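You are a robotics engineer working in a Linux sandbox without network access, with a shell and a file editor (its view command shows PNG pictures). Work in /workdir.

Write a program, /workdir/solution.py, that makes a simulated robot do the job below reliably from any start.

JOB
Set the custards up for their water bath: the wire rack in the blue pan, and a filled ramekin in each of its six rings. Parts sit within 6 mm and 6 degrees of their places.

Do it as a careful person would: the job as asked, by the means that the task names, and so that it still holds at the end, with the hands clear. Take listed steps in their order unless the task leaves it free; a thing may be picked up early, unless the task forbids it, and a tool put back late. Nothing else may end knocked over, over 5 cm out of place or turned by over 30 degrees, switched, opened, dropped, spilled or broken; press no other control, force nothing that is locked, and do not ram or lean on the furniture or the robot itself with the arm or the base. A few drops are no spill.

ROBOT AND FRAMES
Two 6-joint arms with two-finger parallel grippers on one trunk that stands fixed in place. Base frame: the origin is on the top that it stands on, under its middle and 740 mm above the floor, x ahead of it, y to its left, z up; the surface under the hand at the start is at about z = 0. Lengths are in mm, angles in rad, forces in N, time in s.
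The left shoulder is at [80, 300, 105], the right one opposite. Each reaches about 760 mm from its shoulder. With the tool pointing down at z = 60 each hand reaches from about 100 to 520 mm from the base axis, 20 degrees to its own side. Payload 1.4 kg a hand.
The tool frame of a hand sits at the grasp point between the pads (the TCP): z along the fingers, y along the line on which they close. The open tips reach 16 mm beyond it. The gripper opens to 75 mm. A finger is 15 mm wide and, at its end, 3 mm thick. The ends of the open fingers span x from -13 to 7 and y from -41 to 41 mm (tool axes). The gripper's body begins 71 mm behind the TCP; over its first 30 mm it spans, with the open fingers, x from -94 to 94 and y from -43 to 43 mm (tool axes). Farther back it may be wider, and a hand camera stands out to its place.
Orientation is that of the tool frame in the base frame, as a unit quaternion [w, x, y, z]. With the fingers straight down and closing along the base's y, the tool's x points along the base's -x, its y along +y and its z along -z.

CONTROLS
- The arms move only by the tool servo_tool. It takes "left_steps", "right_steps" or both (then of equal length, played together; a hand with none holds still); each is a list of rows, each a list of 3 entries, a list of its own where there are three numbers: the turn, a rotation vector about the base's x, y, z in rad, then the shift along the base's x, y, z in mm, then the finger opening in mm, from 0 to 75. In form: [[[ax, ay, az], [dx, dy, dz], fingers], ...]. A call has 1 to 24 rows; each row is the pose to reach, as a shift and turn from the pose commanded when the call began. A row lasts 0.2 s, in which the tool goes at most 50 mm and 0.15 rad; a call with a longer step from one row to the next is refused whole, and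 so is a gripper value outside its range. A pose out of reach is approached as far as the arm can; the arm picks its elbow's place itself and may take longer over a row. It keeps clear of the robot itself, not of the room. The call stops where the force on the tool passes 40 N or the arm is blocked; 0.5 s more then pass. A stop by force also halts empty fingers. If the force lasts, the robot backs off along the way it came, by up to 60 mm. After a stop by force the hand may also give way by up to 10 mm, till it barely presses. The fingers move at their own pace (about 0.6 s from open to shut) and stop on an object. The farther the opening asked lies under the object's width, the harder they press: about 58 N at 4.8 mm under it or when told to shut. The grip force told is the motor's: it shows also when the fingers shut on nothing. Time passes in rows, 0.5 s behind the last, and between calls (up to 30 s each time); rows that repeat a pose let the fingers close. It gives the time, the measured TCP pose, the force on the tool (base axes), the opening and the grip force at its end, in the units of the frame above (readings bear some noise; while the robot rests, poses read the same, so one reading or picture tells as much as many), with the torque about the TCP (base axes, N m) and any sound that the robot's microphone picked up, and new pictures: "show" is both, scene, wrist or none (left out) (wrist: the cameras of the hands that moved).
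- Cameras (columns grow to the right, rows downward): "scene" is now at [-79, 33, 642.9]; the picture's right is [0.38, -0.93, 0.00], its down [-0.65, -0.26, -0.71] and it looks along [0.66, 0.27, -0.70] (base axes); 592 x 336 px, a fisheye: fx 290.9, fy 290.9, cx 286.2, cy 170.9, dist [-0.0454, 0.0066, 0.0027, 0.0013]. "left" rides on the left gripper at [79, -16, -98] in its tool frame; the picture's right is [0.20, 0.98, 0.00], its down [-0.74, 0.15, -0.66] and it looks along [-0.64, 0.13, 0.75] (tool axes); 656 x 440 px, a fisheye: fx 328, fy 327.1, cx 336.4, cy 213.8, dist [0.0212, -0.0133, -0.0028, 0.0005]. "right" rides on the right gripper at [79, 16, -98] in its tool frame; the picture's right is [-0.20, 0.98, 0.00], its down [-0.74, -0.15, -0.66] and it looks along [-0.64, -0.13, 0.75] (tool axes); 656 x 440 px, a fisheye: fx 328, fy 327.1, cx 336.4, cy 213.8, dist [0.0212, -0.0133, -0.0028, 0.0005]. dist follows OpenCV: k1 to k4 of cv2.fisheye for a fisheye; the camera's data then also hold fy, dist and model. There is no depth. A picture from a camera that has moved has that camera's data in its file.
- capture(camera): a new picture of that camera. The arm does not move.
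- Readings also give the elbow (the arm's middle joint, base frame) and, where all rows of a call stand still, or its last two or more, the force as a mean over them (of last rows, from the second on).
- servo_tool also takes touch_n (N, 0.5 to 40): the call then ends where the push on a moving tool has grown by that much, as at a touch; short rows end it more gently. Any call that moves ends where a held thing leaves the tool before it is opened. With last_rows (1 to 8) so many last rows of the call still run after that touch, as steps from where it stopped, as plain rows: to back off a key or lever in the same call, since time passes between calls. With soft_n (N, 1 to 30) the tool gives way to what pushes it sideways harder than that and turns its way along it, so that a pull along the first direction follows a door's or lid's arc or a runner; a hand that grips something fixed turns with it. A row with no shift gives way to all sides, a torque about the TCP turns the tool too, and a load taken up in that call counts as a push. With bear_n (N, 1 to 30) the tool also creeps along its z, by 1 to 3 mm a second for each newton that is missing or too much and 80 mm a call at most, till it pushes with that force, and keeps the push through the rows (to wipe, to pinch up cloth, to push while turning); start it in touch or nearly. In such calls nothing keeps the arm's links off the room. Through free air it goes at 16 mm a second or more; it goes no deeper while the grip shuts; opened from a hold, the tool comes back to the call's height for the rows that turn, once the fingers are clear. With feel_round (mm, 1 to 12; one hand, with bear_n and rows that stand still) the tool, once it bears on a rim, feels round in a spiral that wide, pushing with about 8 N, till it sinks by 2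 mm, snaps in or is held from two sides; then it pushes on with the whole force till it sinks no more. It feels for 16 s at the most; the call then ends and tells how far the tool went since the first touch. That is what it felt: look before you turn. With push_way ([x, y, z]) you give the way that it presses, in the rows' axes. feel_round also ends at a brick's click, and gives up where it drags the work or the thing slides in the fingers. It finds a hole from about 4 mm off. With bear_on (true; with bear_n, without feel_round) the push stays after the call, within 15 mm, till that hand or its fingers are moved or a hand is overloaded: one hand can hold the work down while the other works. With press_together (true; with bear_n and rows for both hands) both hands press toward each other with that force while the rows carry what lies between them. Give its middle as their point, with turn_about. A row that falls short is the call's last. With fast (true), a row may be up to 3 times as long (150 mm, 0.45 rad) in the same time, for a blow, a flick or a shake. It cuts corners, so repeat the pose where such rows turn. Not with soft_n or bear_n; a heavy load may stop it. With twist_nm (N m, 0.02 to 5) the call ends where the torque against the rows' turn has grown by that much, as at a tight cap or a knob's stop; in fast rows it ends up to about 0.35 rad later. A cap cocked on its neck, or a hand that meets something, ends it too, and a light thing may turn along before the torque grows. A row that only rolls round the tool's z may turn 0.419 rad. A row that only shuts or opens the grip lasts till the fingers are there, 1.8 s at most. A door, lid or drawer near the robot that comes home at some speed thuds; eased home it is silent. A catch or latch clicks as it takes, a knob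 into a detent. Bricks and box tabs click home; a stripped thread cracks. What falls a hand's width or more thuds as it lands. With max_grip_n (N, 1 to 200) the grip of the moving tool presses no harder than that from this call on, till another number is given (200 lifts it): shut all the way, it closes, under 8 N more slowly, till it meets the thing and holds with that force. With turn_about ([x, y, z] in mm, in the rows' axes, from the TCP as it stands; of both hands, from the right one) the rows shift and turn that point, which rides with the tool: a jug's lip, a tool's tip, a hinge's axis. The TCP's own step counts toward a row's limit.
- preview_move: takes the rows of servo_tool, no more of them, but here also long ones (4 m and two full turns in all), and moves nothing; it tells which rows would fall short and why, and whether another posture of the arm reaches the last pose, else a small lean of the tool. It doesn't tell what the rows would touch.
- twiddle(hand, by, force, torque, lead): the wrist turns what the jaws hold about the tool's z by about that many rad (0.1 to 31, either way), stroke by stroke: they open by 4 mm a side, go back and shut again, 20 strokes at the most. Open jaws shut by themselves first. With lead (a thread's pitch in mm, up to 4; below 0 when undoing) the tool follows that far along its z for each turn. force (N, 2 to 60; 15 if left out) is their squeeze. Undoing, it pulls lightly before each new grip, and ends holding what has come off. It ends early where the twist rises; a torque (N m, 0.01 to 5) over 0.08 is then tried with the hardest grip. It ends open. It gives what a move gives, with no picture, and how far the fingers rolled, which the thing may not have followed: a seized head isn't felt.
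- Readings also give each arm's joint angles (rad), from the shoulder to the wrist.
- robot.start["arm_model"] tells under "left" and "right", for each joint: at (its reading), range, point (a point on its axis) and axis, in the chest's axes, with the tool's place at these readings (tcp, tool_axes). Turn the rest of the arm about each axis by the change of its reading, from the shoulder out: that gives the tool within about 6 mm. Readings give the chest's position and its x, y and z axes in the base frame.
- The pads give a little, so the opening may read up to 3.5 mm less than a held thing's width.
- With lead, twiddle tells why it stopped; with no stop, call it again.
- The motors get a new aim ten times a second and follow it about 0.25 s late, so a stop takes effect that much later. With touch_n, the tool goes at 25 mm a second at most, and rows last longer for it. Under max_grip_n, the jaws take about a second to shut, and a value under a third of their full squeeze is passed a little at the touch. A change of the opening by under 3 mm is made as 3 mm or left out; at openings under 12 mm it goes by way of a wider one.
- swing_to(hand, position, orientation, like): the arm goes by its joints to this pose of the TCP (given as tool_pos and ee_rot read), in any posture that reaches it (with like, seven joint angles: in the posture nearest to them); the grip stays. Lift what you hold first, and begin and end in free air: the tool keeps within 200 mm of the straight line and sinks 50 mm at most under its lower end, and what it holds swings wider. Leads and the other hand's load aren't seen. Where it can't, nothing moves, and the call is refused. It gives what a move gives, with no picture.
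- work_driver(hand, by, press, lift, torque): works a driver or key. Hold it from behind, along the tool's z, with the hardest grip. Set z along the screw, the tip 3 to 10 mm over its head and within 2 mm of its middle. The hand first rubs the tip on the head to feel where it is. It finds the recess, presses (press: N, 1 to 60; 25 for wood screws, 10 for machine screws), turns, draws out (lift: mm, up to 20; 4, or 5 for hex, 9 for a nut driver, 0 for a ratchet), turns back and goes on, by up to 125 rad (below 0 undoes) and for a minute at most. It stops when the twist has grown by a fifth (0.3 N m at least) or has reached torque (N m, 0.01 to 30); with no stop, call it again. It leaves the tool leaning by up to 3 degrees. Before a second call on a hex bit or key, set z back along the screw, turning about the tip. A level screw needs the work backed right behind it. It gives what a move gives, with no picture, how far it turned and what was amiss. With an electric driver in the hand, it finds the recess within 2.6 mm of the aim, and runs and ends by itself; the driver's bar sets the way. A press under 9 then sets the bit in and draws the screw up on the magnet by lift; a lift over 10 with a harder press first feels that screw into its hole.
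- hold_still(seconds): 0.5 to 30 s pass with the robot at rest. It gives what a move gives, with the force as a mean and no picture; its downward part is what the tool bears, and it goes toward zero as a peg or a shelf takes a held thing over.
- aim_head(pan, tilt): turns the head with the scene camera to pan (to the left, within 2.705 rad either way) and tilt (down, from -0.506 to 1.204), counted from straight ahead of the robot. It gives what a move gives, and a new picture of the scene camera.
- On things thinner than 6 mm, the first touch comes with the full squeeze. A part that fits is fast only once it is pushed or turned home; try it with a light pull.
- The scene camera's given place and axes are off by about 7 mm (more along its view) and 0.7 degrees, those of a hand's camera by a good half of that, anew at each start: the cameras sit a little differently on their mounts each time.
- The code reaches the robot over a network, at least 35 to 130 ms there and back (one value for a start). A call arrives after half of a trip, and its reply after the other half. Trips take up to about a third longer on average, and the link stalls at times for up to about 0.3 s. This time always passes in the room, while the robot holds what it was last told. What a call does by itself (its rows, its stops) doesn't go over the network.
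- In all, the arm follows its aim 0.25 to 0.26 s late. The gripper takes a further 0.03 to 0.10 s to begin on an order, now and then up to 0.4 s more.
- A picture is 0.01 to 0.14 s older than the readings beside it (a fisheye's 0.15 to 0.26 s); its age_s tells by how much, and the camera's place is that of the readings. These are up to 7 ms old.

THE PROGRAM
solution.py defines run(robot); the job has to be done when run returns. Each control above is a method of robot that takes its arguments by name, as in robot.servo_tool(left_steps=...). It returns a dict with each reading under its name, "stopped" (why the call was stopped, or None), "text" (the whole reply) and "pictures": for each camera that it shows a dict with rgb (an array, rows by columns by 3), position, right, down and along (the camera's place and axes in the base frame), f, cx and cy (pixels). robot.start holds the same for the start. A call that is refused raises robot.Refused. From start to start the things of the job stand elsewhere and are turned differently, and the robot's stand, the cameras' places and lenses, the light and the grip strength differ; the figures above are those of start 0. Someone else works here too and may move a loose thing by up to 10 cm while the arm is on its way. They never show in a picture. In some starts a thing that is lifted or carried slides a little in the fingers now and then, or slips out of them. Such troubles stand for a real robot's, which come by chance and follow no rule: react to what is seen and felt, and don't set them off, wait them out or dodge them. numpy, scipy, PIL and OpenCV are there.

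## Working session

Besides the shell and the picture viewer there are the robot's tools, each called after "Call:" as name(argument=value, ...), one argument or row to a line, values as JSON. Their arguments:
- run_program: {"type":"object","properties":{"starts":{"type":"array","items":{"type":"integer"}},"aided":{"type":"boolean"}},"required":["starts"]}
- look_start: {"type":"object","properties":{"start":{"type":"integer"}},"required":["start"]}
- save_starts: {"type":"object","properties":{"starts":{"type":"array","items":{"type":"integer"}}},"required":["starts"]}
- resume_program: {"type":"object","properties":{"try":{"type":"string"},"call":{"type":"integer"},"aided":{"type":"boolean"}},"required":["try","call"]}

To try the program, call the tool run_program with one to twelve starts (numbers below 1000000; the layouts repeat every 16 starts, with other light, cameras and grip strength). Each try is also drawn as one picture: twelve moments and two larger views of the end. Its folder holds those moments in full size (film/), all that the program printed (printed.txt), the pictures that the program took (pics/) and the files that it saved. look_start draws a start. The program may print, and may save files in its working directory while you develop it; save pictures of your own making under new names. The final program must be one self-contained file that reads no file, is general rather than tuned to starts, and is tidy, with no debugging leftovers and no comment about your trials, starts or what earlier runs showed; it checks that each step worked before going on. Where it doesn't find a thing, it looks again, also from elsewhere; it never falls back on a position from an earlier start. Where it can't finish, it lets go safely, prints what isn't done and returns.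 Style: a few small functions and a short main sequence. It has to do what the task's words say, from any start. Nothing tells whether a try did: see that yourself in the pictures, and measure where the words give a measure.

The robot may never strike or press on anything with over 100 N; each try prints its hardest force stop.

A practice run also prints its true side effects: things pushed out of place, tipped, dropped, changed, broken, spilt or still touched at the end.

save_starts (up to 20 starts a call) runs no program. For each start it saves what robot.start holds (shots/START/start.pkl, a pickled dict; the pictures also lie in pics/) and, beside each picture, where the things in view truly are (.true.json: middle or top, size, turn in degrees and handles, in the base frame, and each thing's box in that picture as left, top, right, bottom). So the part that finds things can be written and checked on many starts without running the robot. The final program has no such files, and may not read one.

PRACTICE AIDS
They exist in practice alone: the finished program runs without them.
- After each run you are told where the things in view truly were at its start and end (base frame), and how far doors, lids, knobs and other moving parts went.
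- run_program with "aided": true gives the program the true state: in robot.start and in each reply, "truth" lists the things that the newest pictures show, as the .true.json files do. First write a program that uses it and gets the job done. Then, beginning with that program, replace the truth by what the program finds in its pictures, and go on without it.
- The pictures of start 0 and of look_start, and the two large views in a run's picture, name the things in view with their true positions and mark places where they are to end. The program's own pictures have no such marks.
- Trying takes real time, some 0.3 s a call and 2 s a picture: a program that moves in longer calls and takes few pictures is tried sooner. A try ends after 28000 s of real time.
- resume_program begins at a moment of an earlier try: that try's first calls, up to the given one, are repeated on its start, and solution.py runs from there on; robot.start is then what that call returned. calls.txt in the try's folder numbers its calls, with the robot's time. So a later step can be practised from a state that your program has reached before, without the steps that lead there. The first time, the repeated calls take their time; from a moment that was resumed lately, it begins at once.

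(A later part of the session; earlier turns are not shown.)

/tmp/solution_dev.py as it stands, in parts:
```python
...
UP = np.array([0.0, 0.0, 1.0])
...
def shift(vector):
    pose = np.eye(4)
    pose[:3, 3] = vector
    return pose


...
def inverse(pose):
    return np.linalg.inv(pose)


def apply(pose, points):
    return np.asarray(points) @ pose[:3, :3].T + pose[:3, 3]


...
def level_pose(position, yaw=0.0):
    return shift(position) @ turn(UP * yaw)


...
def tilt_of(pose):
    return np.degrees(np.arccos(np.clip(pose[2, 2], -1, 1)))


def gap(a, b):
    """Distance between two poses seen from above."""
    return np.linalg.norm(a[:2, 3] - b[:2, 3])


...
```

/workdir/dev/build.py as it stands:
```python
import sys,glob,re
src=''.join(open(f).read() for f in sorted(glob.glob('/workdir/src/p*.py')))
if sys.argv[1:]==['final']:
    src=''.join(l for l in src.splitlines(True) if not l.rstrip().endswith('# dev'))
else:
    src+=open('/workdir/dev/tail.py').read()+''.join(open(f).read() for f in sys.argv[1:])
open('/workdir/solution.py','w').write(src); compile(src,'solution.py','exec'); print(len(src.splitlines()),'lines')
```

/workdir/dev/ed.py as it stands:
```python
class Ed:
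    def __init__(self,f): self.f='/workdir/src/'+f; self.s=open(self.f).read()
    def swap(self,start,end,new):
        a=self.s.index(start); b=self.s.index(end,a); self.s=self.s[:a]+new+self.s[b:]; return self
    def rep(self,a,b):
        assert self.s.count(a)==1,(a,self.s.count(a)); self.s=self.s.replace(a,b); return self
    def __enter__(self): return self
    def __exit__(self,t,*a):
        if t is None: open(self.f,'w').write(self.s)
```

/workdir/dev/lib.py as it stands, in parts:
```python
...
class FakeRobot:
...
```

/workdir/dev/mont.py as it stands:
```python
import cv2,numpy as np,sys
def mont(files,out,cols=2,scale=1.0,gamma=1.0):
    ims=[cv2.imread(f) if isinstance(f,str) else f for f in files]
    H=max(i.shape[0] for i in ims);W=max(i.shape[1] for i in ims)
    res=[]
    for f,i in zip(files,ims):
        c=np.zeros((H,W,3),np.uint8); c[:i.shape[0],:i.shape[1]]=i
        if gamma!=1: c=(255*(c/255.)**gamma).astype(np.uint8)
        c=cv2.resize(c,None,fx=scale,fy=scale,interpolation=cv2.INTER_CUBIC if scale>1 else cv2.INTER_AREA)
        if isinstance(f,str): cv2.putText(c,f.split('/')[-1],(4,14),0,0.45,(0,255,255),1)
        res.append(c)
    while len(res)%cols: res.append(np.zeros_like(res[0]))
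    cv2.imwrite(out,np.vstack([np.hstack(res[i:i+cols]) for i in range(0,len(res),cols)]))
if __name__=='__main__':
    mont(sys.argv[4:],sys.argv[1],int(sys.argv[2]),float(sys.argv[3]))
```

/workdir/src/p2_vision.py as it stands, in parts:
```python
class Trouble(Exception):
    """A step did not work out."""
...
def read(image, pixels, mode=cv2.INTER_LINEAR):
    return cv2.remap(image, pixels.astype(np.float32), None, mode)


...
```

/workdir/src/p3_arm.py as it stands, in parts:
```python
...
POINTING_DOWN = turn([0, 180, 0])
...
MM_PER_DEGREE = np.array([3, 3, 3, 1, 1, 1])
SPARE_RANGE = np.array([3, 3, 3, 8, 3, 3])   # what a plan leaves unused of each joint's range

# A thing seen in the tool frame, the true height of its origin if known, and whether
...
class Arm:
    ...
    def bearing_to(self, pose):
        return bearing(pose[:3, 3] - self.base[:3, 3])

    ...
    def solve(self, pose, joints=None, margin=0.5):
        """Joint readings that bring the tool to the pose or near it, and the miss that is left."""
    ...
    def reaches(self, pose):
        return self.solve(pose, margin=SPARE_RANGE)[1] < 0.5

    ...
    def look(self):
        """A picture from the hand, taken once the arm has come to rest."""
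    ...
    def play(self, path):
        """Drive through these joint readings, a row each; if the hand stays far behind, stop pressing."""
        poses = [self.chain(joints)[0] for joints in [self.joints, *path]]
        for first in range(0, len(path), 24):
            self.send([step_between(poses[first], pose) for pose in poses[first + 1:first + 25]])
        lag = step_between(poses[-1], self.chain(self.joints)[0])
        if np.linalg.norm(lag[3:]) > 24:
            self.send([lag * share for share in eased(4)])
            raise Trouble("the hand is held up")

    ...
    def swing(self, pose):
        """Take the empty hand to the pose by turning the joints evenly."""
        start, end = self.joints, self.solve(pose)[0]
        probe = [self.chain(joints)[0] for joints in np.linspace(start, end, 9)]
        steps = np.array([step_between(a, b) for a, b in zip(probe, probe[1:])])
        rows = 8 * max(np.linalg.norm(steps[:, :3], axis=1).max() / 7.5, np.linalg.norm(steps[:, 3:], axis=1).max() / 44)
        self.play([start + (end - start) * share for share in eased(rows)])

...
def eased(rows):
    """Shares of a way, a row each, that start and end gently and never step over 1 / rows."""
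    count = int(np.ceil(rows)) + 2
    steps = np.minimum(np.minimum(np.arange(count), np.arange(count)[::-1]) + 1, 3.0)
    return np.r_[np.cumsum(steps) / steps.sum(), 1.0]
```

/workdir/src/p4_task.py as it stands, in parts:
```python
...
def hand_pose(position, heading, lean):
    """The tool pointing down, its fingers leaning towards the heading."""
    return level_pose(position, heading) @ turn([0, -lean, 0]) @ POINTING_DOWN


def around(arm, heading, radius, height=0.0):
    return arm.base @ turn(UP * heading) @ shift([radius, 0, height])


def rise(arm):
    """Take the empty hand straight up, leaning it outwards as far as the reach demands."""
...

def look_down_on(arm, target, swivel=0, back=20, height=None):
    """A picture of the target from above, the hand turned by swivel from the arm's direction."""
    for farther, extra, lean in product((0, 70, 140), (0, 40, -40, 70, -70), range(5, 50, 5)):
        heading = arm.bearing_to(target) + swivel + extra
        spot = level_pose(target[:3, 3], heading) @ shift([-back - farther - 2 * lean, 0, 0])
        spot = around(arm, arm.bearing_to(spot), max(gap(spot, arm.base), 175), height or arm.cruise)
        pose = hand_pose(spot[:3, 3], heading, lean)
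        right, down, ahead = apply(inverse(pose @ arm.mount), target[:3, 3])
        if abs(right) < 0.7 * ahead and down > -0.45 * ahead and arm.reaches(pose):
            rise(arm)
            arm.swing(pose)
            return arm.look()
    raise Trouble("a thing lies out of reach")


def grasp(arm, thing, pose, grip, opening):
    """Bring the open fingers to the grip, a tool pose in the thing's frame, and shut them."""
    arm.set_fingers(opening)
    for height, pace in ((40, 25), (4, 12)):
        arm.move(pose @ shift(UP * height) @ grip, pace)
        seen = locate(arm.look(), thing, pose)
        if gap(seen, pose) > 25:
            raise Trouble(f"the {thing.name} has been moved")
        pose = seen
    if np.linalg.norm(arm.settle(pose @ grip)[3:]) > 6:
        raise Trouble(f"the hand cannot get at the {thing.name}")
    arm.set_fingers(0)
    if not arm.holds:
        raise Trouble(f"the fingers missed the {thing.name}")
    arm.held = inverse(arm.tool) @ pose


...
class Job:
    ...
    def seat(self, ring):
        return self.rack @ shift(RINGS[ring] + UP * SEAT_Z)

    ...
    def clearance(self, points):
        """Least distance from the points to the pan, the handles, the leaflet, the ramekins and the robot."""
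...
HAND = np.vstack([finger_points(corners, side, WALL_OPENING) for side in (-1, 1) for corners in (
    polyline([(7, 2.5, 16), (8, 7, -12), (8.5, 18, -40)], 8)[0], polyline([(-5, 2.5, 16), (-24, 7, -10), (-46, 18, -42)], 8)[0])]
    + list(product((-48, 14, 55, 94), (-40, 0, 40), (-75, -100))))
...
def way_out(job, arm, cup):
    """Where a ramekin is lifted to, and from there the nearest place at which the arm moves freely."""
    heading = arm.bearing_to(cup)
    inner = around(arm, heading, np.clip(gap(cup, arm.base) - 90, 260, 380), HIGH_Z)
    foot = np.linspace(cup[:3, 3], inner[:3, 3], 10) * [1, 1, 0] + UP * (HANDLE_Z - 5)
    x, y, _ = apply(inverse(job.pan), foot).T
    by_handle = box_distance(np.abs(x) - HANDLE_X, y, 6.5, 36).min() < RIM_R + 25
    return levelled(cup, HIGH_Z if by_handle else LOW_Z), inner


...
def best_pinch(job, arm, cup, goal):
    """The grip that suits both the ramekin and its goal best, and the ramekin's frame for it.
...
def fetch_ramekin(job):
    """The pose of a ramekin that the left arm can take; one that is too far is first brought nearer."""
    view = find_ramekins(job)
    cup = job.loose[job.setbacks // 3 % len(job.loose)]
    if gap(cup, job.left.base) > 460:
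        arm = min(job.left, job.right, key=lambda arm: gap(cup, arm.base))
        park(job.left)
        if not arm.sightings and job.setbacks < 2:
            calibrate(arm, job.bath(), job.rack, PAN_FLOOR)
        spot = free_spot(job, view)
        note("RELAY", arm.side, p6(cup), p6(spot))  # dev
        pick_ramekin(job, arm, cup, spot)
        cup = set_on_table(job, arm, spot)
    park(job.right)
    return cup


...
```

Call:
run_program(
  starts=[32,33,34,35,36,37,38,39,40,41,42,43],
  aided=true,
)

```text
start 32: the program ran to its end; ended at 920 s after 587 calls; force stops 0; side effects: none; picture: runs/029_start32/film.png
truly, at the start (base frame, mm): enamel pan middle [395.0, 216.0, 25.0], turned -91.0 degrees; wire rack middle [358.0, 568.0, 47.0], turned -3.0 degrees; filled ramekin middle [194.0, -211.0, 31.0], turned -54.0 degrees; filled ramekin middle [355.0, -171.0, 34.0], turned -76.0 degrees; filled ramekin middle [472.0, -189.0, 34.0], turned -53.0 degrees; filled ramekin middle [174.0, 28.0, 24.0], turned -96.0 degrees; filled ramekin middle [373.0, -53.0, 34.0], turned -7.0 degrees; filled ramekin middle [491.0, -72.0, 34.0], turned 16.0 degrees; ramekin board middle [364.0, -112.0, 5.0], turned -99.0 degrees; bath leaflet middle [623.0, 230.0, 133.0], turned -90.0 degrees
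truly, at the end (base frame, mm): enamel pan middle [395.0, 216.0, 25.0], turned -91.0 degrees; wire rack middle [396.0, 215.0, 51.0], turned -91.0 degrees; filled ramekin middle [448.0, 106.0, 37.0], turned 63.0 degrees; filled ramekin middle [344.0, 325.0, 37.0], turned 97.0 degrees; filled ramekin middle [339.0, 107.0, 37.0], turned 44.0 degrees; filled ramekin middle [452.0, 321.0, 37.0], turned -41.0 degrees; filled ramekin middle [450.0, 215.0, 37.0], turned 134.0 degrees; filled ramekin middle [341.0, 214.0, 37.0], turned 117.0 degrees; ramekin board middle [364.0, -112.0, 5.0], turned -99.0 degrees
The rack and all six ramekins are set.

start 33: the program ran to its end; ended at 985 s after 608 calls; force stops 0; side effects: none; picture: runs/029_start33/film.png
truly, at the start (base frame, mm): enamel pan middle [376.0, 221.0, 25.0], turned -89.0 degrees; wire rack middle [354.0, 580.0, 47.0], turned -5.0 degrees; filled ramekin middle [211.0, -231.0, 24.0], turned -176.0 degrees; filled ramekin middle [345.0, -165.0, 34.0], turned -75.0 degrees; filled ramekin middle [537.0, -241.0, 29.0], turned 157.0 degrees; filled ramekin middle [178.0, 101.0, 24.0], turned 7.0 degrees; filled ramekin middle [361.0, -47.0, 34.0], turned -6.0 degrees; filled ramekin middle [479.0, -64.0, 34.0], turned 17.0 degrees; ramekin board middle [353.0, -106.0, 5.0], turned -98.0 degrees; bath leaflet middle [623.0, 230.0, 133.0], turned -90.0 degrees
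truly, at the end (base frame, mm): enamel pan middle [376.0, 221.0, 25.0], turned -89.0 degrees; wire rack middle [374.0, 220.0, 51.0], turned -90.0 degrees; filled ramekin middle [320.0, 328.0, 37.0], turned -24.0 degrees; filled ramekin middle [430.0, 112.0, 37.0], turned 96.0 degrees; filled ramekin middle [320.0, 111.0, 37.0], turned -67.0 degrees; filled ramekin middle [428.0, 329.0, 37.0], turned 27.0 degrees; filled ramekin middle [429.0, 221.0, 37.0], turned 152.0 degrees; filled ramekin middle [320.0, 219.0, 37.0], turned 114.0 degrees; ramekin board middle [353.0, -106.0, 5.0], turned -98.0 degrees
Setback: cannot see the ramekin
The rack and all six ramekins are set.

start 34: the program ran to its end; ended at 852 s after 552 calls; force stops 0; side effects: none; picture: runs/029_start34/film.png
truly, at the start (base frame, mm): enamel pan middle [369.0, 240.0, 25.0], turned -88.0 degrees; wire rack middle [353.0, 549.0, 47.0], turned 0.0 degrees; filled ramekin middle [165.0, -206.0, 30.0], turned 12.0 degrees; filled ramekin middle [326.0, -152.0, 34.0], turned -75.0 degrees; filled ramekin middle [468.0, -247.0, 30.0], turned 55.0 degrees; filled ramekin middle [188.0, 108.0, 24.0], turned -96.0 degrees; filled ramekin middle [344.0, -35.0, 34.0], turned -6.0 degrees; filled ramekin middle [528.0, -106.0, 30.0], turned -141.0 degrees; bath leaflet middle [630.0, 223.0, 133.0], turned -89.0 degrees; ramekin board middle [335.0, -93.0, 5.0], turned -98.0 degrees
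truly, at the end (base frame, mm): enamel pan middle [369.0, 240.0, 25.0], turned -88.0 degrees; wire rack middle [368.0, 240.0, 51.0], turned -89.0 degrees; filled ramekin middle [425.0, 133.0, 37.0], turned 29.0 degrees; filled ramekin middle [312.0, 347.0, 37.0], turned 51.0 degrees; filled ramekin middle [317.0, 130.0, 37.0], turned 157.0 degrees; filled ramekin middle [420.0, 350.0, 37.0], turned -32.0 degrees; filled ramekin middle [424.0, 242.0, 37.0], turned 38.0 degrees; filled ramekin middle [315.0, 240.0, 37.0], turned 2.0 degrees; ramekin board middle [335.0, -93.0, 5.0], turned -98.0 degrees
The rack and all six ramekins are set.

start 35: the program ran to its end; ended at 829 s after 554 calls; force stops 0; side effects: none; picture: runs/029_start35/film.png
truly, at the start (base frame, mm): enamel pan middle [370.0, 217.0, 25.0], turned -89.0 degrees; wire rack middle [341.0, 539.0, 47.0], turned 5.0 degrees; filled ramekin middle [227.0, -235.0, 30.0], turned -98.0 degrees; filled ramekin middle [338.0, -238.0, 30.0], turned 91.0 degrees; filled ramekin middle [509.0, -221.0, 34.0], turned 65.0 degrees; filled ramekin middle [242.0, -38.0, 34.0], turned -25.0 degrees; filled ramekin middle [360.0, -47.0, 34.0], turned -2.0 degrees; filled ramekin middle [479.0, -55.0, 34.0], turned 21.0 degrees; ramekin board middle [356.0, -106.0, 5.0], turned -94.0 degrees; bath leaflet middle [623.0, 230.0, 133.0], turned -90.0 degrees
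truly, at the end (base frame, mm): enamel pan middle [370.0, 217.0, 25.0], turned -89.0 degrees; wire rack middle [370.0, 217.0, 51.0], turned -89.0 degrees; filled ramekin middle [315.0, 325.0, 37.0], turned 21.0 degrees; filled ramekin middle [318.0, 217.0, 37.0], turned -152.0 degrees; filled ramekin middle [319.0, 108.0, 37.0], turned 178.0 degrees; filled ramekin middle [423.0, 326.0, 37.0], turned 42.0 degrees; filled ramekin middle [425.0, 217.0, 37.0], turned 78.0 degrees; filled ramekin middle [426.0, 109.0, 37.0], turned 134.0 degrees; ramekin board middle [356.0, -106.0, 5.0], turned -94.0 degrees
The rack and all six ramekins are set.

start 36: the program crashed; ended at 680 s after 406 calls; force stops 0; side effects: none; picture: runs/029_start36/film.png
truly, at the start (base frame, mm): enamel pan middle [389.0, 224.0, 25.0], turned -90.0 degrees; wire rack middle [344.0, 558.0, 47.0], turned 5.0 degrees; filled ramekin middle [181.0, -256.0, 24.0], turned 100.0 degrees; filled ramekin middle [385.0, -153.0, 34.0], turned -1.0 degrees; filled ramekin middle [539.0, -187.0, 30.0], turned 67.0 degrees; filled ramekin middle [126.0, 8.0, 24.0], turned 7.0 degrees; filled ramekin middle [337.0, -42.0, 34.0], turned 4.0 degrees; filled ramekin middle [494.0, -64.0, 34.0], turned 174.0 degrees; ramekin board middle [339.0, -102.0, 5.0], turned -88.0 degrees; bath leaflet middle [627.0, 212.0, 133.0], turned -91.0 degrees
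truly, at the end (base frame, mm): enamel pan middle [389.0, 224.0, 25.0], turned -90.0 degrees; wire rack middle [390.0, 226.0, 51.0], turned -90.0 degrees; filled ramekin middle [181.0, -256.0, 24.0], turned 100.0 degrees; filled ramekin middle [446.0, 118.0, 37.0], turned 143.0 degrees; filled ramekin middle [539.0, -187.0, 30.0], turned 67.0 degrees; filled ramekin middle [445.0, 333.0, 37.0], turned 164.0 degrees; filled ramekin middle [445.0, 225.0, 37.0], turned 96.0 degrees; filled ramekin middle [452.0, -43.0, 34.0], turned 174.0 degrees; ramekin board middle [339.0, -102.0, 5.0], turned -88.0 degrees
Setback: the rack does not sit in the middle of the pan
Setback: stopped in row 6 (left hand): the held thing left the tool; the commanded pose is now the measured one
Setback: a thing lies out of reach
Setback: a thing lies out of reach
Setback: a thing lies out of reach
Setback: stopped in row 7 (right hand): the held thing left the tool; the commanded pose is now the measured one
Setback: a thing lies out of reach
too many setbacks

start 37: the program ran to its end; ended at 926 s after 600 calls; force stops 0; side effects: none; picture: runs/029_start37/film.png
truly, at the start (base frame, mm): enamel pan middle [391.0, 242.0, 25.0], turned -89.0 degrees; wire rack middle [344.0, 550.0, 47.0], turned 1.0 degrees; filled ramekin middle [191.0, -228.0, 30.0], turned -33.0 degrees; filled ramekin middle [354.0, -242.0, 30.0], turned -84.0 degrees; filled ramekin middle [542.0, -225.0, 31.0], turned 31.0 degrees; filled ramekin middle [233.0, -8.0, 34.0], turned -95.0 degrees; filled ramekin middle [371.0, -46.0, 34.0], turned 0.0 degrees; filled ramekin middle [490.0, -50.0, 34.0], turned 23.0 degrees; ramekin board middle [369.0, -105.0, 5.0], turned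 -92.0 degrees; bath leaflet middle [628.0, 245.0, 133.0], turned -91.0 degrees
truly, at the end (base frame, mm): enamel pan middle [391.0, 242.0, 25.0], turned -89.0 degrees; wire rack middle [389.0, 241.0, 51.0], turned -89.0 degrees; filled ramekin middle [446.0, 133.0, 37.0], turned 94.0 degrees; filled ramekin middle [335.0, 239.0, 37.0], turned -20.0 degrees; filled ramekin middle [337.0, 131.0, 37.0], turned 130.0 degrees; filled ramekin middle [442.0, 349.0, 37.0], turned -26.0 degrees; filled ramekin middle [443.0, 239.0, 37.0], turned 141.0 degrees; filled ramekin middle [334.0, 348.0, 37.0], turned -136.0 degrees; ramekin board middle [369.0, -105.0, 5.0], turned -92.0 degrees
Setback: stopped in row 6 (left hand): the held thing left the tool; the commanded pose is now the measured one
Setback: stopped in row 7 (right hand): the held thing left the tool; the commanded pose is now the measured one
The rack and all six ramekins are set.

start 38: the program ran to its end; ended at 908 s after 577 calls; force stops 0; side effects: none; picture: runs/029_start38/film.png
truly, at the start (base frame, mm): enamel pan middle [391.0, 218.0, 25.0], turned -90.0 degrees; wire rack middle [346.0, 577.0, 47.0], turned -5.0 degrees; filled ramekin middle [249.0, -154.0, 34.0], turned -90.0 degrees; filled ramekin middle [368.0, -154.0, 34.0], turned -67.0 degrees; filled ramekin middle [496.0, -234.0, 29.0], turned 12.0 degrees; filled ramekin middle [173.0, 19.0, 29.0], turned -34.0 degrees; filled ramekin middle [368.0, -36.0, 34.0], turned 2.0 degrees; filled ramekin middle [487.0, -36.0, 34.0], turned 25.0 degrees; bath leaflet middle [623.0, 230.0, 133.0], turned -90.0 degrees; ramekin board middle [368.0, -95.0, 5.0], turned -90.0 degrees
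truly, at the end (base frame, mm): enamel pan middle [391.0, 218.0, 25.0], turned -90.0 degrees; wire rack middle [388.0, 218.0, 51.0], turned -90.0 degrees; filled ramekin middle [442.0, 111.0, 37.0], turned 52.0 degrees; filled ramekin middle [334.0, 218.0, 37.0], turned 38.0 degrees; filled ramekin middle [334.0, 112.0, 37.0], turned 111.0 degrees; filled ramekin middle [445.0, 326.0, 37.0], turned 38.0 degrees; filled ramekin middle [444.0, 219.0, 37.0], turned 53.0 degrees; filled ramekin middle [335.0, 327.0, 37.0], turned 160.0 degrees; ramekin board middle [368.0, -95.0, 5.0], turned -90.0 degrees
Setback: the ramekin has been moved
The rack and all six ramekins are set.

start 39: the program ran to its end; ended at 918 s after 588 calls; force stops 0; side effects: none; picture: runs/029_start39/film.png
truly, at the start (base frame, mm): enamel pan middle [329.0, 200.0, 25.0], turned -87.0 degrees; wire rack middle [328.0, 522.0, 47.0], turned 3.0 degrees; filled ramekin middle [210.0, -229.0, 34.0], turned 158.0 degrees; filled ramekin middle [343.0, -223.0, 34.0], turned 165.0 degrees; filled ramekin middle [465.0, -261.0, 34.0], turned -111.0 degrees; filled ramekin middle [227.0, -79.0, 34.0], turned -28.0 degrees; filled ramekin middle [345.0, -93.0, 34.0], turned -5.0 degrees; filled ramekin middle [463.0, -107.0, 34.0], turned 18.0 degrees; ramekin board middle [338.0, -152.0, 5.0], turned -97.0 degrees; bath leaflet middle [573.0, 180.0, 133.0], turned -90.0 degrees
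truly, at the end (base frame, mm): enamel pan middle [329.0, 200.0, 25.0], turned -87.0 degrees; wire rack middle [327.0, 199.0, 51.0], turned -87.0 degrees; filled ramekin middle [387.0, 93.0, 37.0], turned -139.0 degrees; filled ramekin middle [273.0, 196.0, 37.0], turned -99.0 degrees; filled ramekin middle [278.0, 89.0, 37.0], turned -10.0 degrees; filled ramekin middle [376.0, 310.0, 37.0], turned 43.0 degrees; filled ramekin middle [380.0, 202.0, 37.0], turned 78.0 degrees; filled ramekin middle [268.0, 306.0, 37.0], turned -156.0 degrees; ramekin board middle [338.0, -152.0, 5.0], turned -97.0 degrees; bath leaflet middle [573.0, 180.0, 133.0], turned -90.0 degrees
The rack and all six ramekins are set.

start 40: the program crashed; ended at 684 s after 397 calls; force stops 0; side effects: none; picture: runs/029_start40/film.png
truly, at the start (base frame, mm): enamel pan middle [372.0, 227.0, 25.0], turned -89.0 degrees; wire rack middle [383.0, 575.0, 47.0], turned -1.0 degrees; filled ramekin middle [155.0, -192.0, 31.0], turned -168.0 degrees; filled ramekin middle [408.0, -235.0, 31.0], turned 175.0 degrees; filled ramekin middle [534.0, -227.0, 29.0], turned -128.0 degrees; filled ramekin middle [219.0, -52.0, 34.0], turned -21.0 degrees; filled ramekin middle [338.0, -52.0, 34.0], turned 2.0 degrees; filled ramekin middle [544.0, -68.0, 24.0], turned -13.0 degrees; bath leaflet middle [609.0, 232.0, 133.0], turned -88.0 degrees; ramekin board middle [338.0, -111.0, 5.0], turned -90.0 degrees
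truly, at the end (base frame, mm): enamel pan middle [372.0, 227.0, 25.0], turned -89.0 degrees; wire rack middle [371.0, 226.0, 51.0], turned -89.0 degrees; filled ramekin middle [155.0, -192.0, 31.0], turned -168.0 degrees; filled ramekin middle [317.0, 335.0, 37.0], turned 10.0 degrees; filled ramekin middle [534.0, -227.0, 29.0], turned -128.0 degrees; filled ramekin middle [425.0, 335.0, 37.0], turned 52.0 degrees; filled ramekin middle [426.0, 227.0, 37.0], turned 46.0 degrees; filled ramekin middle [427.0, 117.0, 37.0], turned 102.0 degrees; ramekin board middle [338.0, -111.0, 5.0], turned -90.0 degrees; bath leaflet middle [609.0, 232.0, 133.0], turned -88.0 degrees
Setback: a thing lies out of reach
Setback: a thing lies out of reach
Setback: a thing lies out of reach
Setback: a thing lies out of reach
Setback: a thing lies out of reach
Setback: a thing lies out of reach
Setback: a thing lies out of reach
too many setbacks

start 41: the program crashed; ended at 664 s after 382 calls; force stops 0; side effects: bath ramekin is still touched; picture: runs/029_start41/film.png
truly, at the start (base frame, mm): enamel pan middle [386.0, 235.0, 25.0], turned -86.0 degrees; wire rack middle [414.0, 566.0, 47.0], turned 0.0 degrees; filled ramekin middle [154.0, -203.0, 31.0], turned -103.0 degrees; filled ramekin middle [292.0, -192.0, 34.0], turned -127.0 degrees; filled ramekin middle [480.0, -151.0, 34.0], turned -6.0 degrees; filled ramekin middle [129.0, 4.0, 29.0], turned -28.0 degrees; filled ramekin middle [329.0, -27.0, 34.0], turned 4.0 degrees; filled ramekin middle [447.0, -22.0, 34.0], turned 27.0 degrees; bath leaflet middle [623.0, 230.0, 133.0], turned -90.0 degrees; ramekin board middle [331.0, -86.0, 5.0], turned -88.0 degrees
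truly, at the end (base frame, mm): enamel pan middle [386.0, 235.0, 25.0], turned -86.0 degrees; wire rack middle [386.0, 233.0, 51.0], turned -85.0 degrees; filled ramekin middle [154.0, -203.0, 31.0], turned -103.0 degrees; filled ramekin middle [450.0, 129.0, 37.0], turned -132.0 degrees; filled ramekin middle [480.0, -151.0, 34.0], turned -6.0 degrees; filled ramekin middle [434.0, 346.0, 37.0], turned 147.0 degrees; filled ramekin middle [442.0, 236.0, 37.0], turned 47.0 degrees; filled ramekin middle [52.0, 85.0, 117.0], turned -177.0 degrees; ramekin board middle [331.0, -86.0, 5.0], turned -88.0 degrees
Setback: a thing lies out of reach
Setback: a thing lies out of reach
Setback: a thing lies out of reach
Setback: the ramekin has been moved
Setback: a thing lies out of reach
Setback: a thing lies out of reach
Setback: row 3 steps farther than a row can; nothing moved
too many setbacks

start 42: the program ran to its end; ended at 853 s after 525 calls; force stops 0; side effects: none; picture: runs/029_start42/film.png
truly, at the start (base frame, mm): enamel pan middle [373.0, 244.0, 25.0], turned -95.0 degrees; wire rack middle [340.0, 570.0, 47.0], turned -8.0 degrees; filled ramekin middle [163.0, -135.0, 32.0], turned 86.0 degrees; filled ramekin middle [340.0, -150.0, 34.0], turned -64.0 degrees; filled ramekin middle [499.0, -212.0, 30.0], turned 144.0 degrees; filled ramekin middle [140.0, 11.0, 30.0], turned 41.0 degrees; filled ramekin middle [335.0, -31.0, 34.0], turned 5.0 degrees; filled ramekin middle [524.0, -53.0, 30.0], turned 150.0 degrees; bath leaflet middle [623.0, 230.0, 133.0], turned -90.0 degrees; ramekin board middle [338.0, -90.0, 5.0], turned -87.0 degrees
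truly, at the end (base frame, mm): enamel pan middle [373.0, 244.0, 25.0], turned -95.0 degrees; wire rack middle [371.0, 244.0, 51.0], turned -95.0 degrees; filled ramekin middle [414.0, 131.0, 37.0], turned 122.0 degrees; filled ramekin middle [326.0, 356.0, 37.0], turned 101.0 degrees; filled ramekin middle [307.0, 142.0, 37.0], turned -114.0 degrees; filled ramekin middle [434.0, 346.0, 37.0], turned -162.0 degrees; filled ramekin middle [425.0, 239.0, 37.0], turned 72.0 degrees; filled ramekin middle [318.0, 249.0, 37.0], turned -46.0 degrees; ramekin board middle [338.0, -90.0, 5.0], turned -87.0 degrees
The rack and all six ramekins are set.

start 43: the program ran to its end; ended at 885 s after 567 calls; force stops 0; side effects: none; picture: runs/029_start43/film.png
truly, at the start (base frame, mm): enamel pan middle [338.0, 166.0, 25.0], turned -88.0 degrees; wire rack middle [299.0, 530.0, 47.0], turned -5.0 degrees; filled ramekin middle [163.0, -94.0, 34.0], turned -92.0 degrees; filled ramekin middle [318.0, -204.0, 34.0], turned -67.0 degrees; filled ramekin middle [490.0, -236.0, 33.0], turned 177.0 degrees; filled ramekin middle [133.0, 44.0, 24.0], turned 116.0 degrees; filled ramekin middle [318.0, -86.0, 34.0], turned 2.0 degrees; filled ramekin middle [453.0, -113.0, 34.0], turned -163.0 degrees; ramekin board middle [318.0, -145.0, 5.0], turned -90.0 degrees; bath leaflet middle [573.0, 180.0, 133.0], turned -90.0 degrees
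truly, at the end (base frame, mm): enamel pan middle [338.0, 166.0, 25.0], turned -88.0 degrees; wire rack middle [336.0, 165.0, 51.0], turned -88.0 degrees; filled ramekin middle [390.0, 168.0, 37.0], turned -52.0 degrees; filled ramekin middle [280.0, 272.0, 37.0], turned 104.0 degrees; filled ramekin middle [285.0, 57.0, 37.0], turned -66.0 degrees; filled ramekin middle [387.0, 275.0, 37.0], turned -114.0 degrees; filled ramekin middle [392.0, 58.0, 37.0], turned 88.0 degrees; filled ramekin middle [280.0, 164.0, 37.0], turned -66.0 degrees; ramekin board middle [318.0, -145.0, 5.0], turned -90.0 degrees; bath leaflet middle [573.0, 180.0, 133.0], turned -90.0 degrees
Setback: the ramekin has been moved
The rack and all six ramekins are set.
```

```bash
cd /workdir; for s in 36 40 41; do echo == $s; grep -B4 "SETBACK" runs/029_start$s/log.txt | grep -v "cup?" | cut -c1-140 | head -24; done; tail -22 runs/029_start41/log.txt | cut -c1-200
```

```text
== 36
    . l t 115.2 n 16 at [326.4 220.2 179.1] miss [ 0.4 -0.2  0.1  2.6 -2.   4. ] F [1.4, -0.4, 0.7] w 45.5  
  snap 16 rack
rack 0.86 414 [390.3 220.4   3.4   0.3   0.7 -90.2] d [-0.6  0.7 -0.  -2.1 -2.1  0. ]
RACK MISS 0.93 [-0.   0.   0.5  2.9 -2.3  3.4] 0.79 3.35
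SETBACK 116.2 the rack does not sit in the middle of the pan
--
CREPT [-0.  -0.   0.1  0.8  0.2  0.8]
  snap 58 ramekin
ramekin 1.0 91 [332.9 -34.7  80.8   4.2  -0.9 -80.8] d [-0.1  1.8  0.1  0.5  1.2 -0.6]
    . l t 329.5 n 9 at [340.2 -41.9 154.1] miss [-0.8  0.  -0.3  2.6 -1.1 -7.6] F [-0.5, 2.3, -1.0] w 0.0 stopped in row 6 (left hand): the 
SETBACK 329.5 stopped in row 6 (left hand): the held thing left the tool; the commanded pose is now the measured one
--
  snap 110 cups
RELAY right [ 182.4 -255.1   51.8    1.5   -0.4    0. ] [170.  70.  49.   0.   0.   0.]
SETBACK 588.3 a thing lies out of reach
--
  snap 114 cups
RELAY right [ 182.4 -255.1   51.9    1.5   -0.5    0. ] [170.  70.  49.   0.   0.   0.]
SETBACK 604.9 a thing lies out of reach
--
  snap 118 cups
RELAY right [ 182.4 -255.1   51.8    1.4   -0.4    0. ] [170.  70.  49.   0.   0.   0.]
SETBACK 619.2 a thing lies out of reach
--
== 40
  snap 64 rack
rack 0.89 338 [374.7 224.4   6.6  -0.1  -0.2 -89.2] d [-0.  0. -0. -0. -0.  0.]
learn right [ 0.  -0.5 -0.6 -0.6 -0.3 -0.8 -4.7 -0.4 -6.3] [373.4 222.9   5.    0.2   0.1 -88.5]
RELAY right [ 154.7 -194.4   51.8   -4.4    2.     0.1] [155.  55.  49.   0.   0.   0.]
SETBACK 291.0 a thing lies out of reach
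--
  snap 68 cups
RELAY right [ 154.7 -194.3   51.9   -4.5    1.9    0.1] [155.  55.  49.   0.   0.   0.]
SETBACK 334.5 a thing lies out of reach
--
  snap 72 cups
RELAY right [ 154.7 -194.2   51.9   -4.5    1.8    0.1] [155.  55.  49.   0.   0.   0.]
SETBACK 351.8 a thing lies out of reach
--
  snap 102 cups
RELAY right [ 154.7 -194.4   51.9   -4.6    1.7    0.1] [155.  55.  49.   0.   0.   0.]
SETBACK 506.2 a thing lies out of reach
--
  snap 106 cups
RELAY right [ 154.6 -194.3   52.    -4.7    1.8    0.1] [170.  55.  49.   0.   0.   0.]
SETBACK 523.0 a thing lies out of reach
--
  snap 110 cups
RELAY right [ 154.6 -194.4   52.    -4.8    1.8    0.1] [170.  55.  49.   0.   0.   0.]
== 41
  snap 64 rack
rack 0.87 314 [392.5 230.    5.3  -0.1   0.2 -86.4] d [-0. -0. -0. -0. -0.  0.]
learn right [  0.   -0.2  -0.8  -1.9   0.5   0.7 -11.    0.8  -8. ] [392.3 229.7   4.8  -0.    0.1 -86.5]
RELAY right [ 158.7 -198.1   52.7   -6.7   -1.7   -0.1] [155.  85.  49.   0.   0.   0.]
SETBACK 305.9 a thing lies out of reach
--
  snap 68 cups
RELAY right [ 158.6 -198.1   52.8   -6.9   -1.6   -0.1] [155.  85.  49.   0.   0.   0.]
SETBACK 347.0 a thing lies out of reach
--
  snap 72 cups
RELAY right [ 158.6 -198.    52.8   -6.9   -1.6   -0.1] [155.  85.  49.   0.   0.   0.]
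SETBACK 363.9 a thing lies out of reach
--
    . l t 457.7 n 7 at [174.8  98.1  97.5] miss [ 0.2 -0.4  0.1 -2.6 -0.2  2.2] F [0.8, -1.0, 1.6] w 27.6  
   search ramekin 0.04 4 -> 0.61 39
  snap 85 ramekin
ramekin 0.61 39 [ 70.3 127.1  54.1  10.2   2.5 -70.7] d [ -2.8   9.9  -0.1 -67.7  46.5   4.5]
SETBACK 458.7 the ramekin has been moved
--
  snap 89 cups
RELAY right [ 158.6 -198.    52.8   -6.7   -1.4   -0.1] [185. 100.  49.   0.   0.   0.]
SETBACK 470.2 a thing lies out of reach
--
FILL 3 [ 58.1 137.1  51.2   2.4   1.9  -0. ]
    . l t 638.4 n 22 at [ 58.  124.3 151.3] miss [-0.4  0.   0.1  0.  -0.5  1.5] F [0.9, -1.5, 2.5] w 21.6  
   cup? 1.0 126 [ 60.  118.6  50.   -0.1   0.1   0. ]
   cup? 1.0 127 [ 59.8 118.5  49.9  -0.6  -0.1   0.1]
   cup? 1.0 127 [ 60.5 118.2  49.3   0.5   0.   -0. ]
  snap 124 cups
   pinch -1 12 21.38 -75.0
    . l t 641.9 n 4 at [ 58.3 125.3 150.2] miss [ 0.3  0.  -0.1  0.3  1.  -1.3] F [0.1, -0.6, 0.9] w 27.6  
    . l t 646.9 n 22 at [ 53.2 158.8  97.3] miss [-0.5  0.   0.4  0.8 -2.   1.7] F [-0.5, -0.8, 1.4] w 27.6  
  snap 125 ramekin
ramekin 1.0 123 [  60.6  116.6   51.    -0.2    0.1 -165. ] d [ 0.  -0.1  0.   0.6 -2.   1. ]
    . l t 650.0 n 7 at [ 53.4 161.2  59.6] miss [ 0.5 -0.  -0.6  0.2  2.5 -1.5] F [-1.3, 0.9, 0.2] w 27.6  
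  snap 126 ramekin
ramekin 0.97 99 [  61.7  118.    50.9   -0.2    0.1 -165. ] d [-0.1  0.  -0.   1.1  1.4 -0.1]
    . l t 652.6 n 4 at [ 53.8 160.7  57.5] miss [ 0.3 -0.2 -0.2 -0.7  0.6  0.6] F [-0.1, -1.5, 1.3] w 27.6  
    . l t 654.2 n 4 at [ 53.7 160.1  57.7] miss [-0.7  0.1  0.5 -0.1 -0.5  0.4] F [1.3, 0.4, 2.3] w 4.3  
    . l t 656.2 n 7 at [ 63.1 125.2  67.2] miss [ 2.2 -0.7  0.1  3.   5.9 -7.4] F [0.5, 0.1, -4.6] w 4.1  
  snap 127 ramekin
ramekin 0.99 90 [  63.   126.1   65.8   -0.8   -4.4 -164.9] d [ 2.3 -0.   0.1 -0.2  0.8 -1.4]
    . l t 659.5 n 8 at [ 58.3 118.6 129.7] miss [ 0.2  0.4 -0.2 -1.6 -0.1 -0.1] F [1.4, -0.1, -4.1] w 4.1  
    . l t 663.9 n 26 at [ 58.2  77.  144.9] miss [ -1.7  -3.7 -36.2   6.2  62.7 -12.2] F [1.6, 2.0, -3.4] w 4.1  
SETBACK 663.9 row 3 steps farther than a row can; nothing moved
```

```bash
cd /workdir; cat > /tmp/e.py <<'E'
exec(open('/workdir/dev/ed.py').read())
with Ed('p3_arm.py') as e:
    e.rep('''SPARE_RANGE = np.array([3, 3, 3, 8, 3, 3])   # what a plan leaves unused of each joint's range
''','')
    e.rep('''        return self.solve(pose, margin=SPARE_RANGE)[1] < 0.5''','''        """Whether the arm takes the pose with ease; the straighter its elbow, the less its wrist bends."""
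        joints, miss = self.solve(pose, margin=3.0)
        return miss < 0.5 and joints[3] < 65 + 0.42 * joints[2]''')
    e.rep("for share in eased(4)])","for share in eased(np.linalg.norm(lag * MM_PER_DEGREE) / 15)])")
with Ed('p4_task.py') as e:
    e.swap('def look_down_on(','def grasp(','''def vantage(arm, target, swivel, back, height):
    """A tool pose from which the camera sees the target, the hand turned by about swivel from the arm's direction."""
    retreats = ((0, 175, 0), (70, 175, 0), (140, 175, 0), (0, 140, 0), (0, 130, 15))
    for (farther, nearest, lower), extra, lean in product(retreats, (0, 40, -40, 70, -70), range(5, 50, 5)):
        heading = arm.bearing_to(target) + swivel + extra
        spot = level_pose(target[:3, 3], heading) @ shift([-back - farther - 2 * lean, 0, 0])
        spot = around(arm, arm.bearing_to(spot), max(gap(spot, arm.base), nearest), height - lower)
        pose = hand_pose(spot[:3, 3], heading, lean)
        right, down, ahead = apply(inverse(pose @ arm.mount), target[:3, 3])
        if abs(right) < 0.7 * ahead and down > -0.45 * ahead and arm.reaches(pose):
            return pose
    raise Trouble("a thing lies out of reach")


def look_down_on(arm, target, swivel=0, back=20, height=None):
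    pose = vantage(arm, target, swivel, back, height or arm.cruise)
    rise(arm)
    arm.swing(pose)
    return arm.look()


''')
    e.rep('''    heading = arm.bearing_to(cup)
    inner =''','''    heading = np.clip(arm.bearing_to(cup), -60, 60)
    inner =''')
    e.rep('''    if gap(cup, job.left.base) > 460:
        arm = min(job.left, job.right, key=lambda arm: gap(cup, arm.base))
''','''    arm = min(job.left, job.right, key=lambda arm: gap(cup, arm.base))
    if gap(cup, job.left.base) > 460 or (arm is job.right and (cup[0, 3] < 120 or job.setbacks % 3 == 2)):
''')
E
python3 /tmp/e.py; cat > dev/cover.py <<'E'
exec(open('/workdir/dev/lib.py').read())
note=lambda *a:None
job=Job(FakeRobot(0)); job.pan=level_pose([385,225,0],-90); job.rack=shift(UP*3.5)@job.pan
if len(sys.argv)>1:
    for a in (job.left,job.right): a.errors=np.array([0,-1,-1,-3,1,2,-13,0,-8.])*float(sys.argv[1])
xs=range(20,661,40)
print('     ',*[f'{x:5d}' for x in xs])
for y in range(-420,341,40):
    row=[]
    for x in xs:
        cup=shift([x,y,49.])
        if job.clearance(cup[None,:3,3]-UP*10)<44 or (abs(x-385)<118 and abs(y-225)<173): row.append('    .'); continue
        arm=min(job.left,job.right,key=lambda a:gap(cup,a.base))
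        relay=gap(cup,job.left.base)>460 or (arm is job.right and x<120)
        if not relay: arm=job.left
        goal=shift([160,60,49.]) if relay else job.seat(2)
        s=arm.side[0].upper()
        try: vantage(arm,cup,0,20,150)
        except Trouble: s+='v'
        try:
            grip,pose=best_pinch(job,arm,cup,goal); s+=str(round(tilt_of(grip@POINTING_DOWN)))
            if job.clearance(apply(pose@grip,HAND))<3: s+='c'
        except Trouble: s+='XX'
        row.append(f'{s:>5}')
    print(f'{y:5d}',*row,flush=True)
E
(OMP_NUM_THREADS=1 timeout 560 python3 dev/cover.py 1 > /tmp/c1.txt &  OMP_NUM_THREADS=1 timeout 560 python3 dev/cover.py -1 > /tmp/c2.txt; wait); cat /tmp/c1.txt /tmp/c2.txt
```

```text
         20    60   100   140   180   220   260   300   340   380   420   460   500   540   580   620   660
 -420   R13   R13   R13   R13   R13   R13   R13   R13   R13   R13   R13   R13   R13   R23   R27   R37   RXX
 -380     .     .     .     .   R13   R13   R13   R13   R13   R13   R13   R13   R13   R18   R27   R32   RXX
 -340     .     .     .     .   R13   R13   R13   R13   R13   R13   R13   R13   R13   R18   R27   R32   RXX
 -300     .     .     .     .   R13   R13   R13   R13   R13   R13   R13   R13   R13   R18   R27   R32   RXX
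 -260     .     .     .     .   R13   R13   R13   R13   R13   R13   R13   R13   R13   R18   R27   R32   RXX
 -220     .     .     .     .   R13   R13   R13   R13   R13   R13   R13   R13   R13   R18   R27   R32   RXX
 -180   R13   R13   R13   R13   R13   R13   R13   R13   R13   R13   R13   R13   R13   R23   R27   R37   RXX
 -140   R13   R13   R13   L18   L18   R13   R13   R13   R13   R13   R13   R13   R13   R23   R32   R37   RXX
 -100     .   R13   R13   L18   L18   L18   L18   R13   R13   R13   R13   R13   R18   R27   R32   RXX   RXX
  -60     .     .   R13   L18   L18   L18   L18   L18   L18   R13   R13   R13   R23   R27   R37   RXX   RXX
  -20     .     .     .   L18   L18   L18   L18   L18   L23   L18   R13   R18     .     .     .     .     .
   20     .     .     .   L18   L18   L18     .     .     .     .     .     .     .     .     .     .     .
   60     .     .   L18   L18   L18   L18     .     .     .     .     .     .     .     .     .     .     .
  100     .   L13   L13   L18   L18   L18     .     .     .     .     .     .     .     .     .     .     .
  140   L18   L18   L18   L18   L13   L13     .     .     .     .     .     .     .     .     .     .     .
  180   L18   L18   L18   L18   L18   L18     .     .     .     .     .     .     .     .     .     .     .
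  220     .     .     .     .   L18   L18     .     .     .     .     .     .     .     .     .     .     .
  260     .     .     .     .   L18   L18     .     .     .     .     .     .     .     .     .     .     .
  300     .     .     .     .   L18   L18     .     .     .     .     .     .     .     .     .     .     .
  340     .     .     .     .  L27c   L18     .     .     .     .     .     .     .     .     .     .     .
         20    60   100   140   180   220   260   300   340   380   420   460   500   540   580   620   660
 -420   R13   R13   R13   R13   R13   R13   R13   R13   R13   R13   R13   R13   R13   R13   R18   R27   R37
 -380     .     .     .     .   R13   R13   R13   R13   R13   R13   R13   R13   R13   R13   R18   R27   R37
 -340     .     .     .     .   R13   R13   R13   R13   R13   R13   R13   R13   R13   R13   R13   R27   R32
 -300     .     .     .     .   R13   R13   R13   R13   R13   R13   R13   R13   R13   R13   R13   R27   R32
 -260     .     .     .     .   R13   R13   R13   R13   R13   R13   R13   R13   R13   R13   R13   R27   R32
 -220     .     .     .     .   R13   R13   R13   R13   R13   R13   R13   R13   R13   R13   R18   R27   R37
 -180   R13   R13   R13   R13   R13   R13   R13   R13   R13   R13   R13   R13   R13   R13   R18   R27   R37
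 -140   R13   R13   R13   L13   L13   R13   R13   R13   R13   R13   R13   R13   R13   R13   R23   R32   R37
 -100     .   R13   R13   L13   L13   L13   L13   R13   R13   R13   R13   R13   R13   R13   R23   R32   RXX
  -60     .     .   R13   L13   L13   L13   L13   L13   L13   R13   R13   R13   R13   R18   R27   R37   RXX
  -20     .     .     .   L13   L13   L13   L13   L13   L13   L18   R13   R13     .     .     .     .     .
   20     .     .     .   L13   L13   L13     .     .     .     .     .     .     .     .     .     .     .
   60     .     .   L13   L13   L13   L13     .     .     .     .     .     .     .     .     .     .     .
  100     .   L13   L13   L13   L13   L13     .     .     .     .     .     .     .     .     .     .     .
  140   L13   L13   L13   L13   L13   L13     .     .     .     .     .     .     .     .     .     .     .
  180   L13   L13   L13   L13   L13   L13     .     .     .     .     .     .     .     .     .     .     .
  220     .     .     .     .   L13   L13     .     .     .     .     .     .     .     .     .     .     .
  260     .     .     .     .   L13   L13     .     .     .     .     .     .     .     .     .     .     .
  300     .     .     .     .   L13   L13     .     .     .     .     .     .     .     .     .     .     .
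  340     .     .     .     .   L13   L13     .     .     .     .     .     .     .     .     .     .     .
```

```bash
cd /workdir; cat > /tmp/e.py <<'E'
exec(open('/workdir/dev/ed.py').read())
with Ed('p4_task.py') as e:
    e.rep('''    retreats = ((0, 175, 0), (70, 175, 0), (140, 175, 0), (0, 140, 0), (0, 130, 15))
    for (farther, nearest, lower), extra, lean in product(retreats, (0, 40, -40, 70, -70), range(5, 50, 5)):
''','''    for nearest, farther, extra, lean in product((175, 135), (0, 70, 140), (0, 40, -40, 70, -70), range(5, 50, 5)):
''')
    e.rep("nearest), height - lower)","nearest), height)")
E
python3 /tmp/e.py; cat > dev/cover2.py <<'E'
exec(open('/workdir/dev/lib.py').read())
import time
job=Job(FakeRobot(0)); arm=job.left
for k in (1,0,-1):
  arm.errors=np.array([0,-1,-1,-3,1,2,-13,0,-8.])*k
  for h,z in ((150,49),(175,0)):
    row=[]
    for r in (115,130,150,170,200,250,400,500,600,700,750):
        t=time.time()
        try: p=vantage(arm,around(arm,10,r,z),0,20,h); row.append(f'{r}:{gap(p,arm.base):.0f}/{tilt_of(p@POINTING_DOWN):.0f}/{time.time()-t:.1f}s')
        except Trouble: row.append(f'{r}:XX')
    print(k,h,*row)
E
OMP_NUM_THREADS=1 python3 dev/cover2.py; python3 dev/build.py
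```

```text
1 150 115:175/5/0.0s 130:175/5/0.0s 150:175/5/0.0s 170:175/5/0.0s 200:175/5/0.0s 250:220/5/0.0s 400:360/10/0.0s 500:440/20/0.0s 600:510/35/0.0s 700:590/45/0.0s 750:570/45/0.3s
1 175 115:XX 130:XX 150:XX 170:XX 200:XX 250:210/10/0.0s 400:290/10/0.1s 500:380/15/0.1s 600:460/25/0.1s 700:480/30/0.3s 750:520/35/0.3s
0 150 115:175/5/0.0s 130:175/5/0.0s 150:175/5/0.0s 170:175/5/0.0s 200:175/5/0.0s 250:220/5/0.0s 400:370/5/0.0s 500:450/15/0.0s 600:520/30/0.0s 700:590/45/0.0s 750:580/40/0.3s
0 175 115:XX 130:XX 150:XX 170:135/10/0.4s 200:175/5/0.0s 250:220/5/0.0s 400:360/10/0.0s 500:380/15/0.1s 600:460/25/0.1s 700:540/35/0.1s 750:520/35/0.3s
-1 150 115:175/5/0.0s 130:175/5/0.0s 150:175/5/0.0s 170:175/5/0.0s 200:175/5/0.0s 250:220/5/0.0s 400:370/5/0.0s 500:450/15/0.0s 600:520/30/0.0s 700:600/40/0.0s 750:580/40/0.3s
-1 175 115:XX 130:XX 150:XX 170:175/5/0.0s 200:175/5/0.0s 250:220/5/0.0s 400:370/5/0.0s 500:390/10/0.1s 600:470/20/0.1s 700:540/35/0.1s 750:530/30/0.3s
1254 lines
```

```bash
cd /workdir; cat > /tmp/e.py <<'E'
exec(open('/workdir/dev/ed.py').read())
with Ed('p4_task.py') as e:
    e.rep('''    for nearest, farther, extra, lean in product((175, 135), (0, 70, 140), (0, 40, -40, 70, -70), range(5, 50, 5)):
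''','''    for z, farther, extra, lean in product((height, min(height, 135)), (0, 70, 140), (0, 40, -40, 70, -70), range(5, 50, 5)):
''')
    e.rep("nearest), height)","175), z)")
E
python3 /tmp/e.py; sed -i 's/for k in (1,0,-1)/for k in (2,1,0,-1)/' dev/cover2.py; OMP_NUM_THREADS=1 python3 dev/cover2.py; python3 dev/build.py
```

```text
2 150 115:175/10/0.7s 130:175/10/0.7s 150:175/10/0.6s 170:175/20/0.0s 200:175/10/0.0s 250:210/10/0.0s 400:350/15/0.0s 500:430/25/0.0s 600:510/35/0.0s 700:530/40/0.3s 750:570/45/0.3s
2 175 115:175/15/0.5s 130:175/20/0.5s 150:175/10/0.5s 170:175/10/0.4s 200:175/5/0.4s 250:175/15/0.1s 400:280/15/0.1s 500:370/20/0.1s 600:450/30/0.1s 700:470/35/0.3s 750:510/40/0.3s
1 150 115:175/5/0.0s 130:175/5/0.0s 150:175/5/0.0s 170:175/5/0.0s 200:175/5/0.0s 250:220/5/0.0s 400:360/10/0.0s 500:440/20/0.0s 600:510/35/0.0s 700:590/45/0.0s 750:570/45/0.3s
1 175 115:175/15/0.5s 130:175/20/0.5s 150:175/5/0.4s 170:175/5/0.4s 200:175/5/0.5s 250:210/10/0.0s 400:290/10/0.1s 500:380/15/0.1s 600:460/25/0.1s 700:480/30/0.3s 750:520/35/0.3s
0 150 115:175/5/0.0s 130:175/5/0.0s 150:175/5/0.0s 170:175/5/0.0s 200:175/5/0.0s 250:220/5/0.0s 400:370/5/0.0s 500:450/15/0.0s 600:520/30/0.0s 700:590/45/0.0s 750:580/40/0.3s
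0 175 115:175/15/0.5s 130:175/20/0.5s 150:175/5/0.5s 170:175/5/0.4s 200:175/5/0.0s 250:220/5/0.0s 400:360/10/0.0s 500:380/15/0.1s 600:460/25/0.1s 700:540/35/0.1s 750:520/35/0.3s
-1 150 115:175/5/0.0s 130:175/5/0.0s 150:175/5/0.0s 170:175/5/0.0s 200:175/5/0.0s 250:220/5/0.0s 400:370/5/0.0s 500:450/15/0.0s 600:520/30/0.0s 700:600/40/0.0s 750:580/40/0.3s
-1 175 115:175/15/0.5s 130:175/20/0.5s 150:175/5/0.5s 170:175/5/0.0s 200:175/5/0.0s 250:220/5/0.0s 400:370/5/0.0s 500:390/10/0.1s 600:470/20/0.1s 700:540/35/0.1s 750:530/30/0.3s
1254 lines
```

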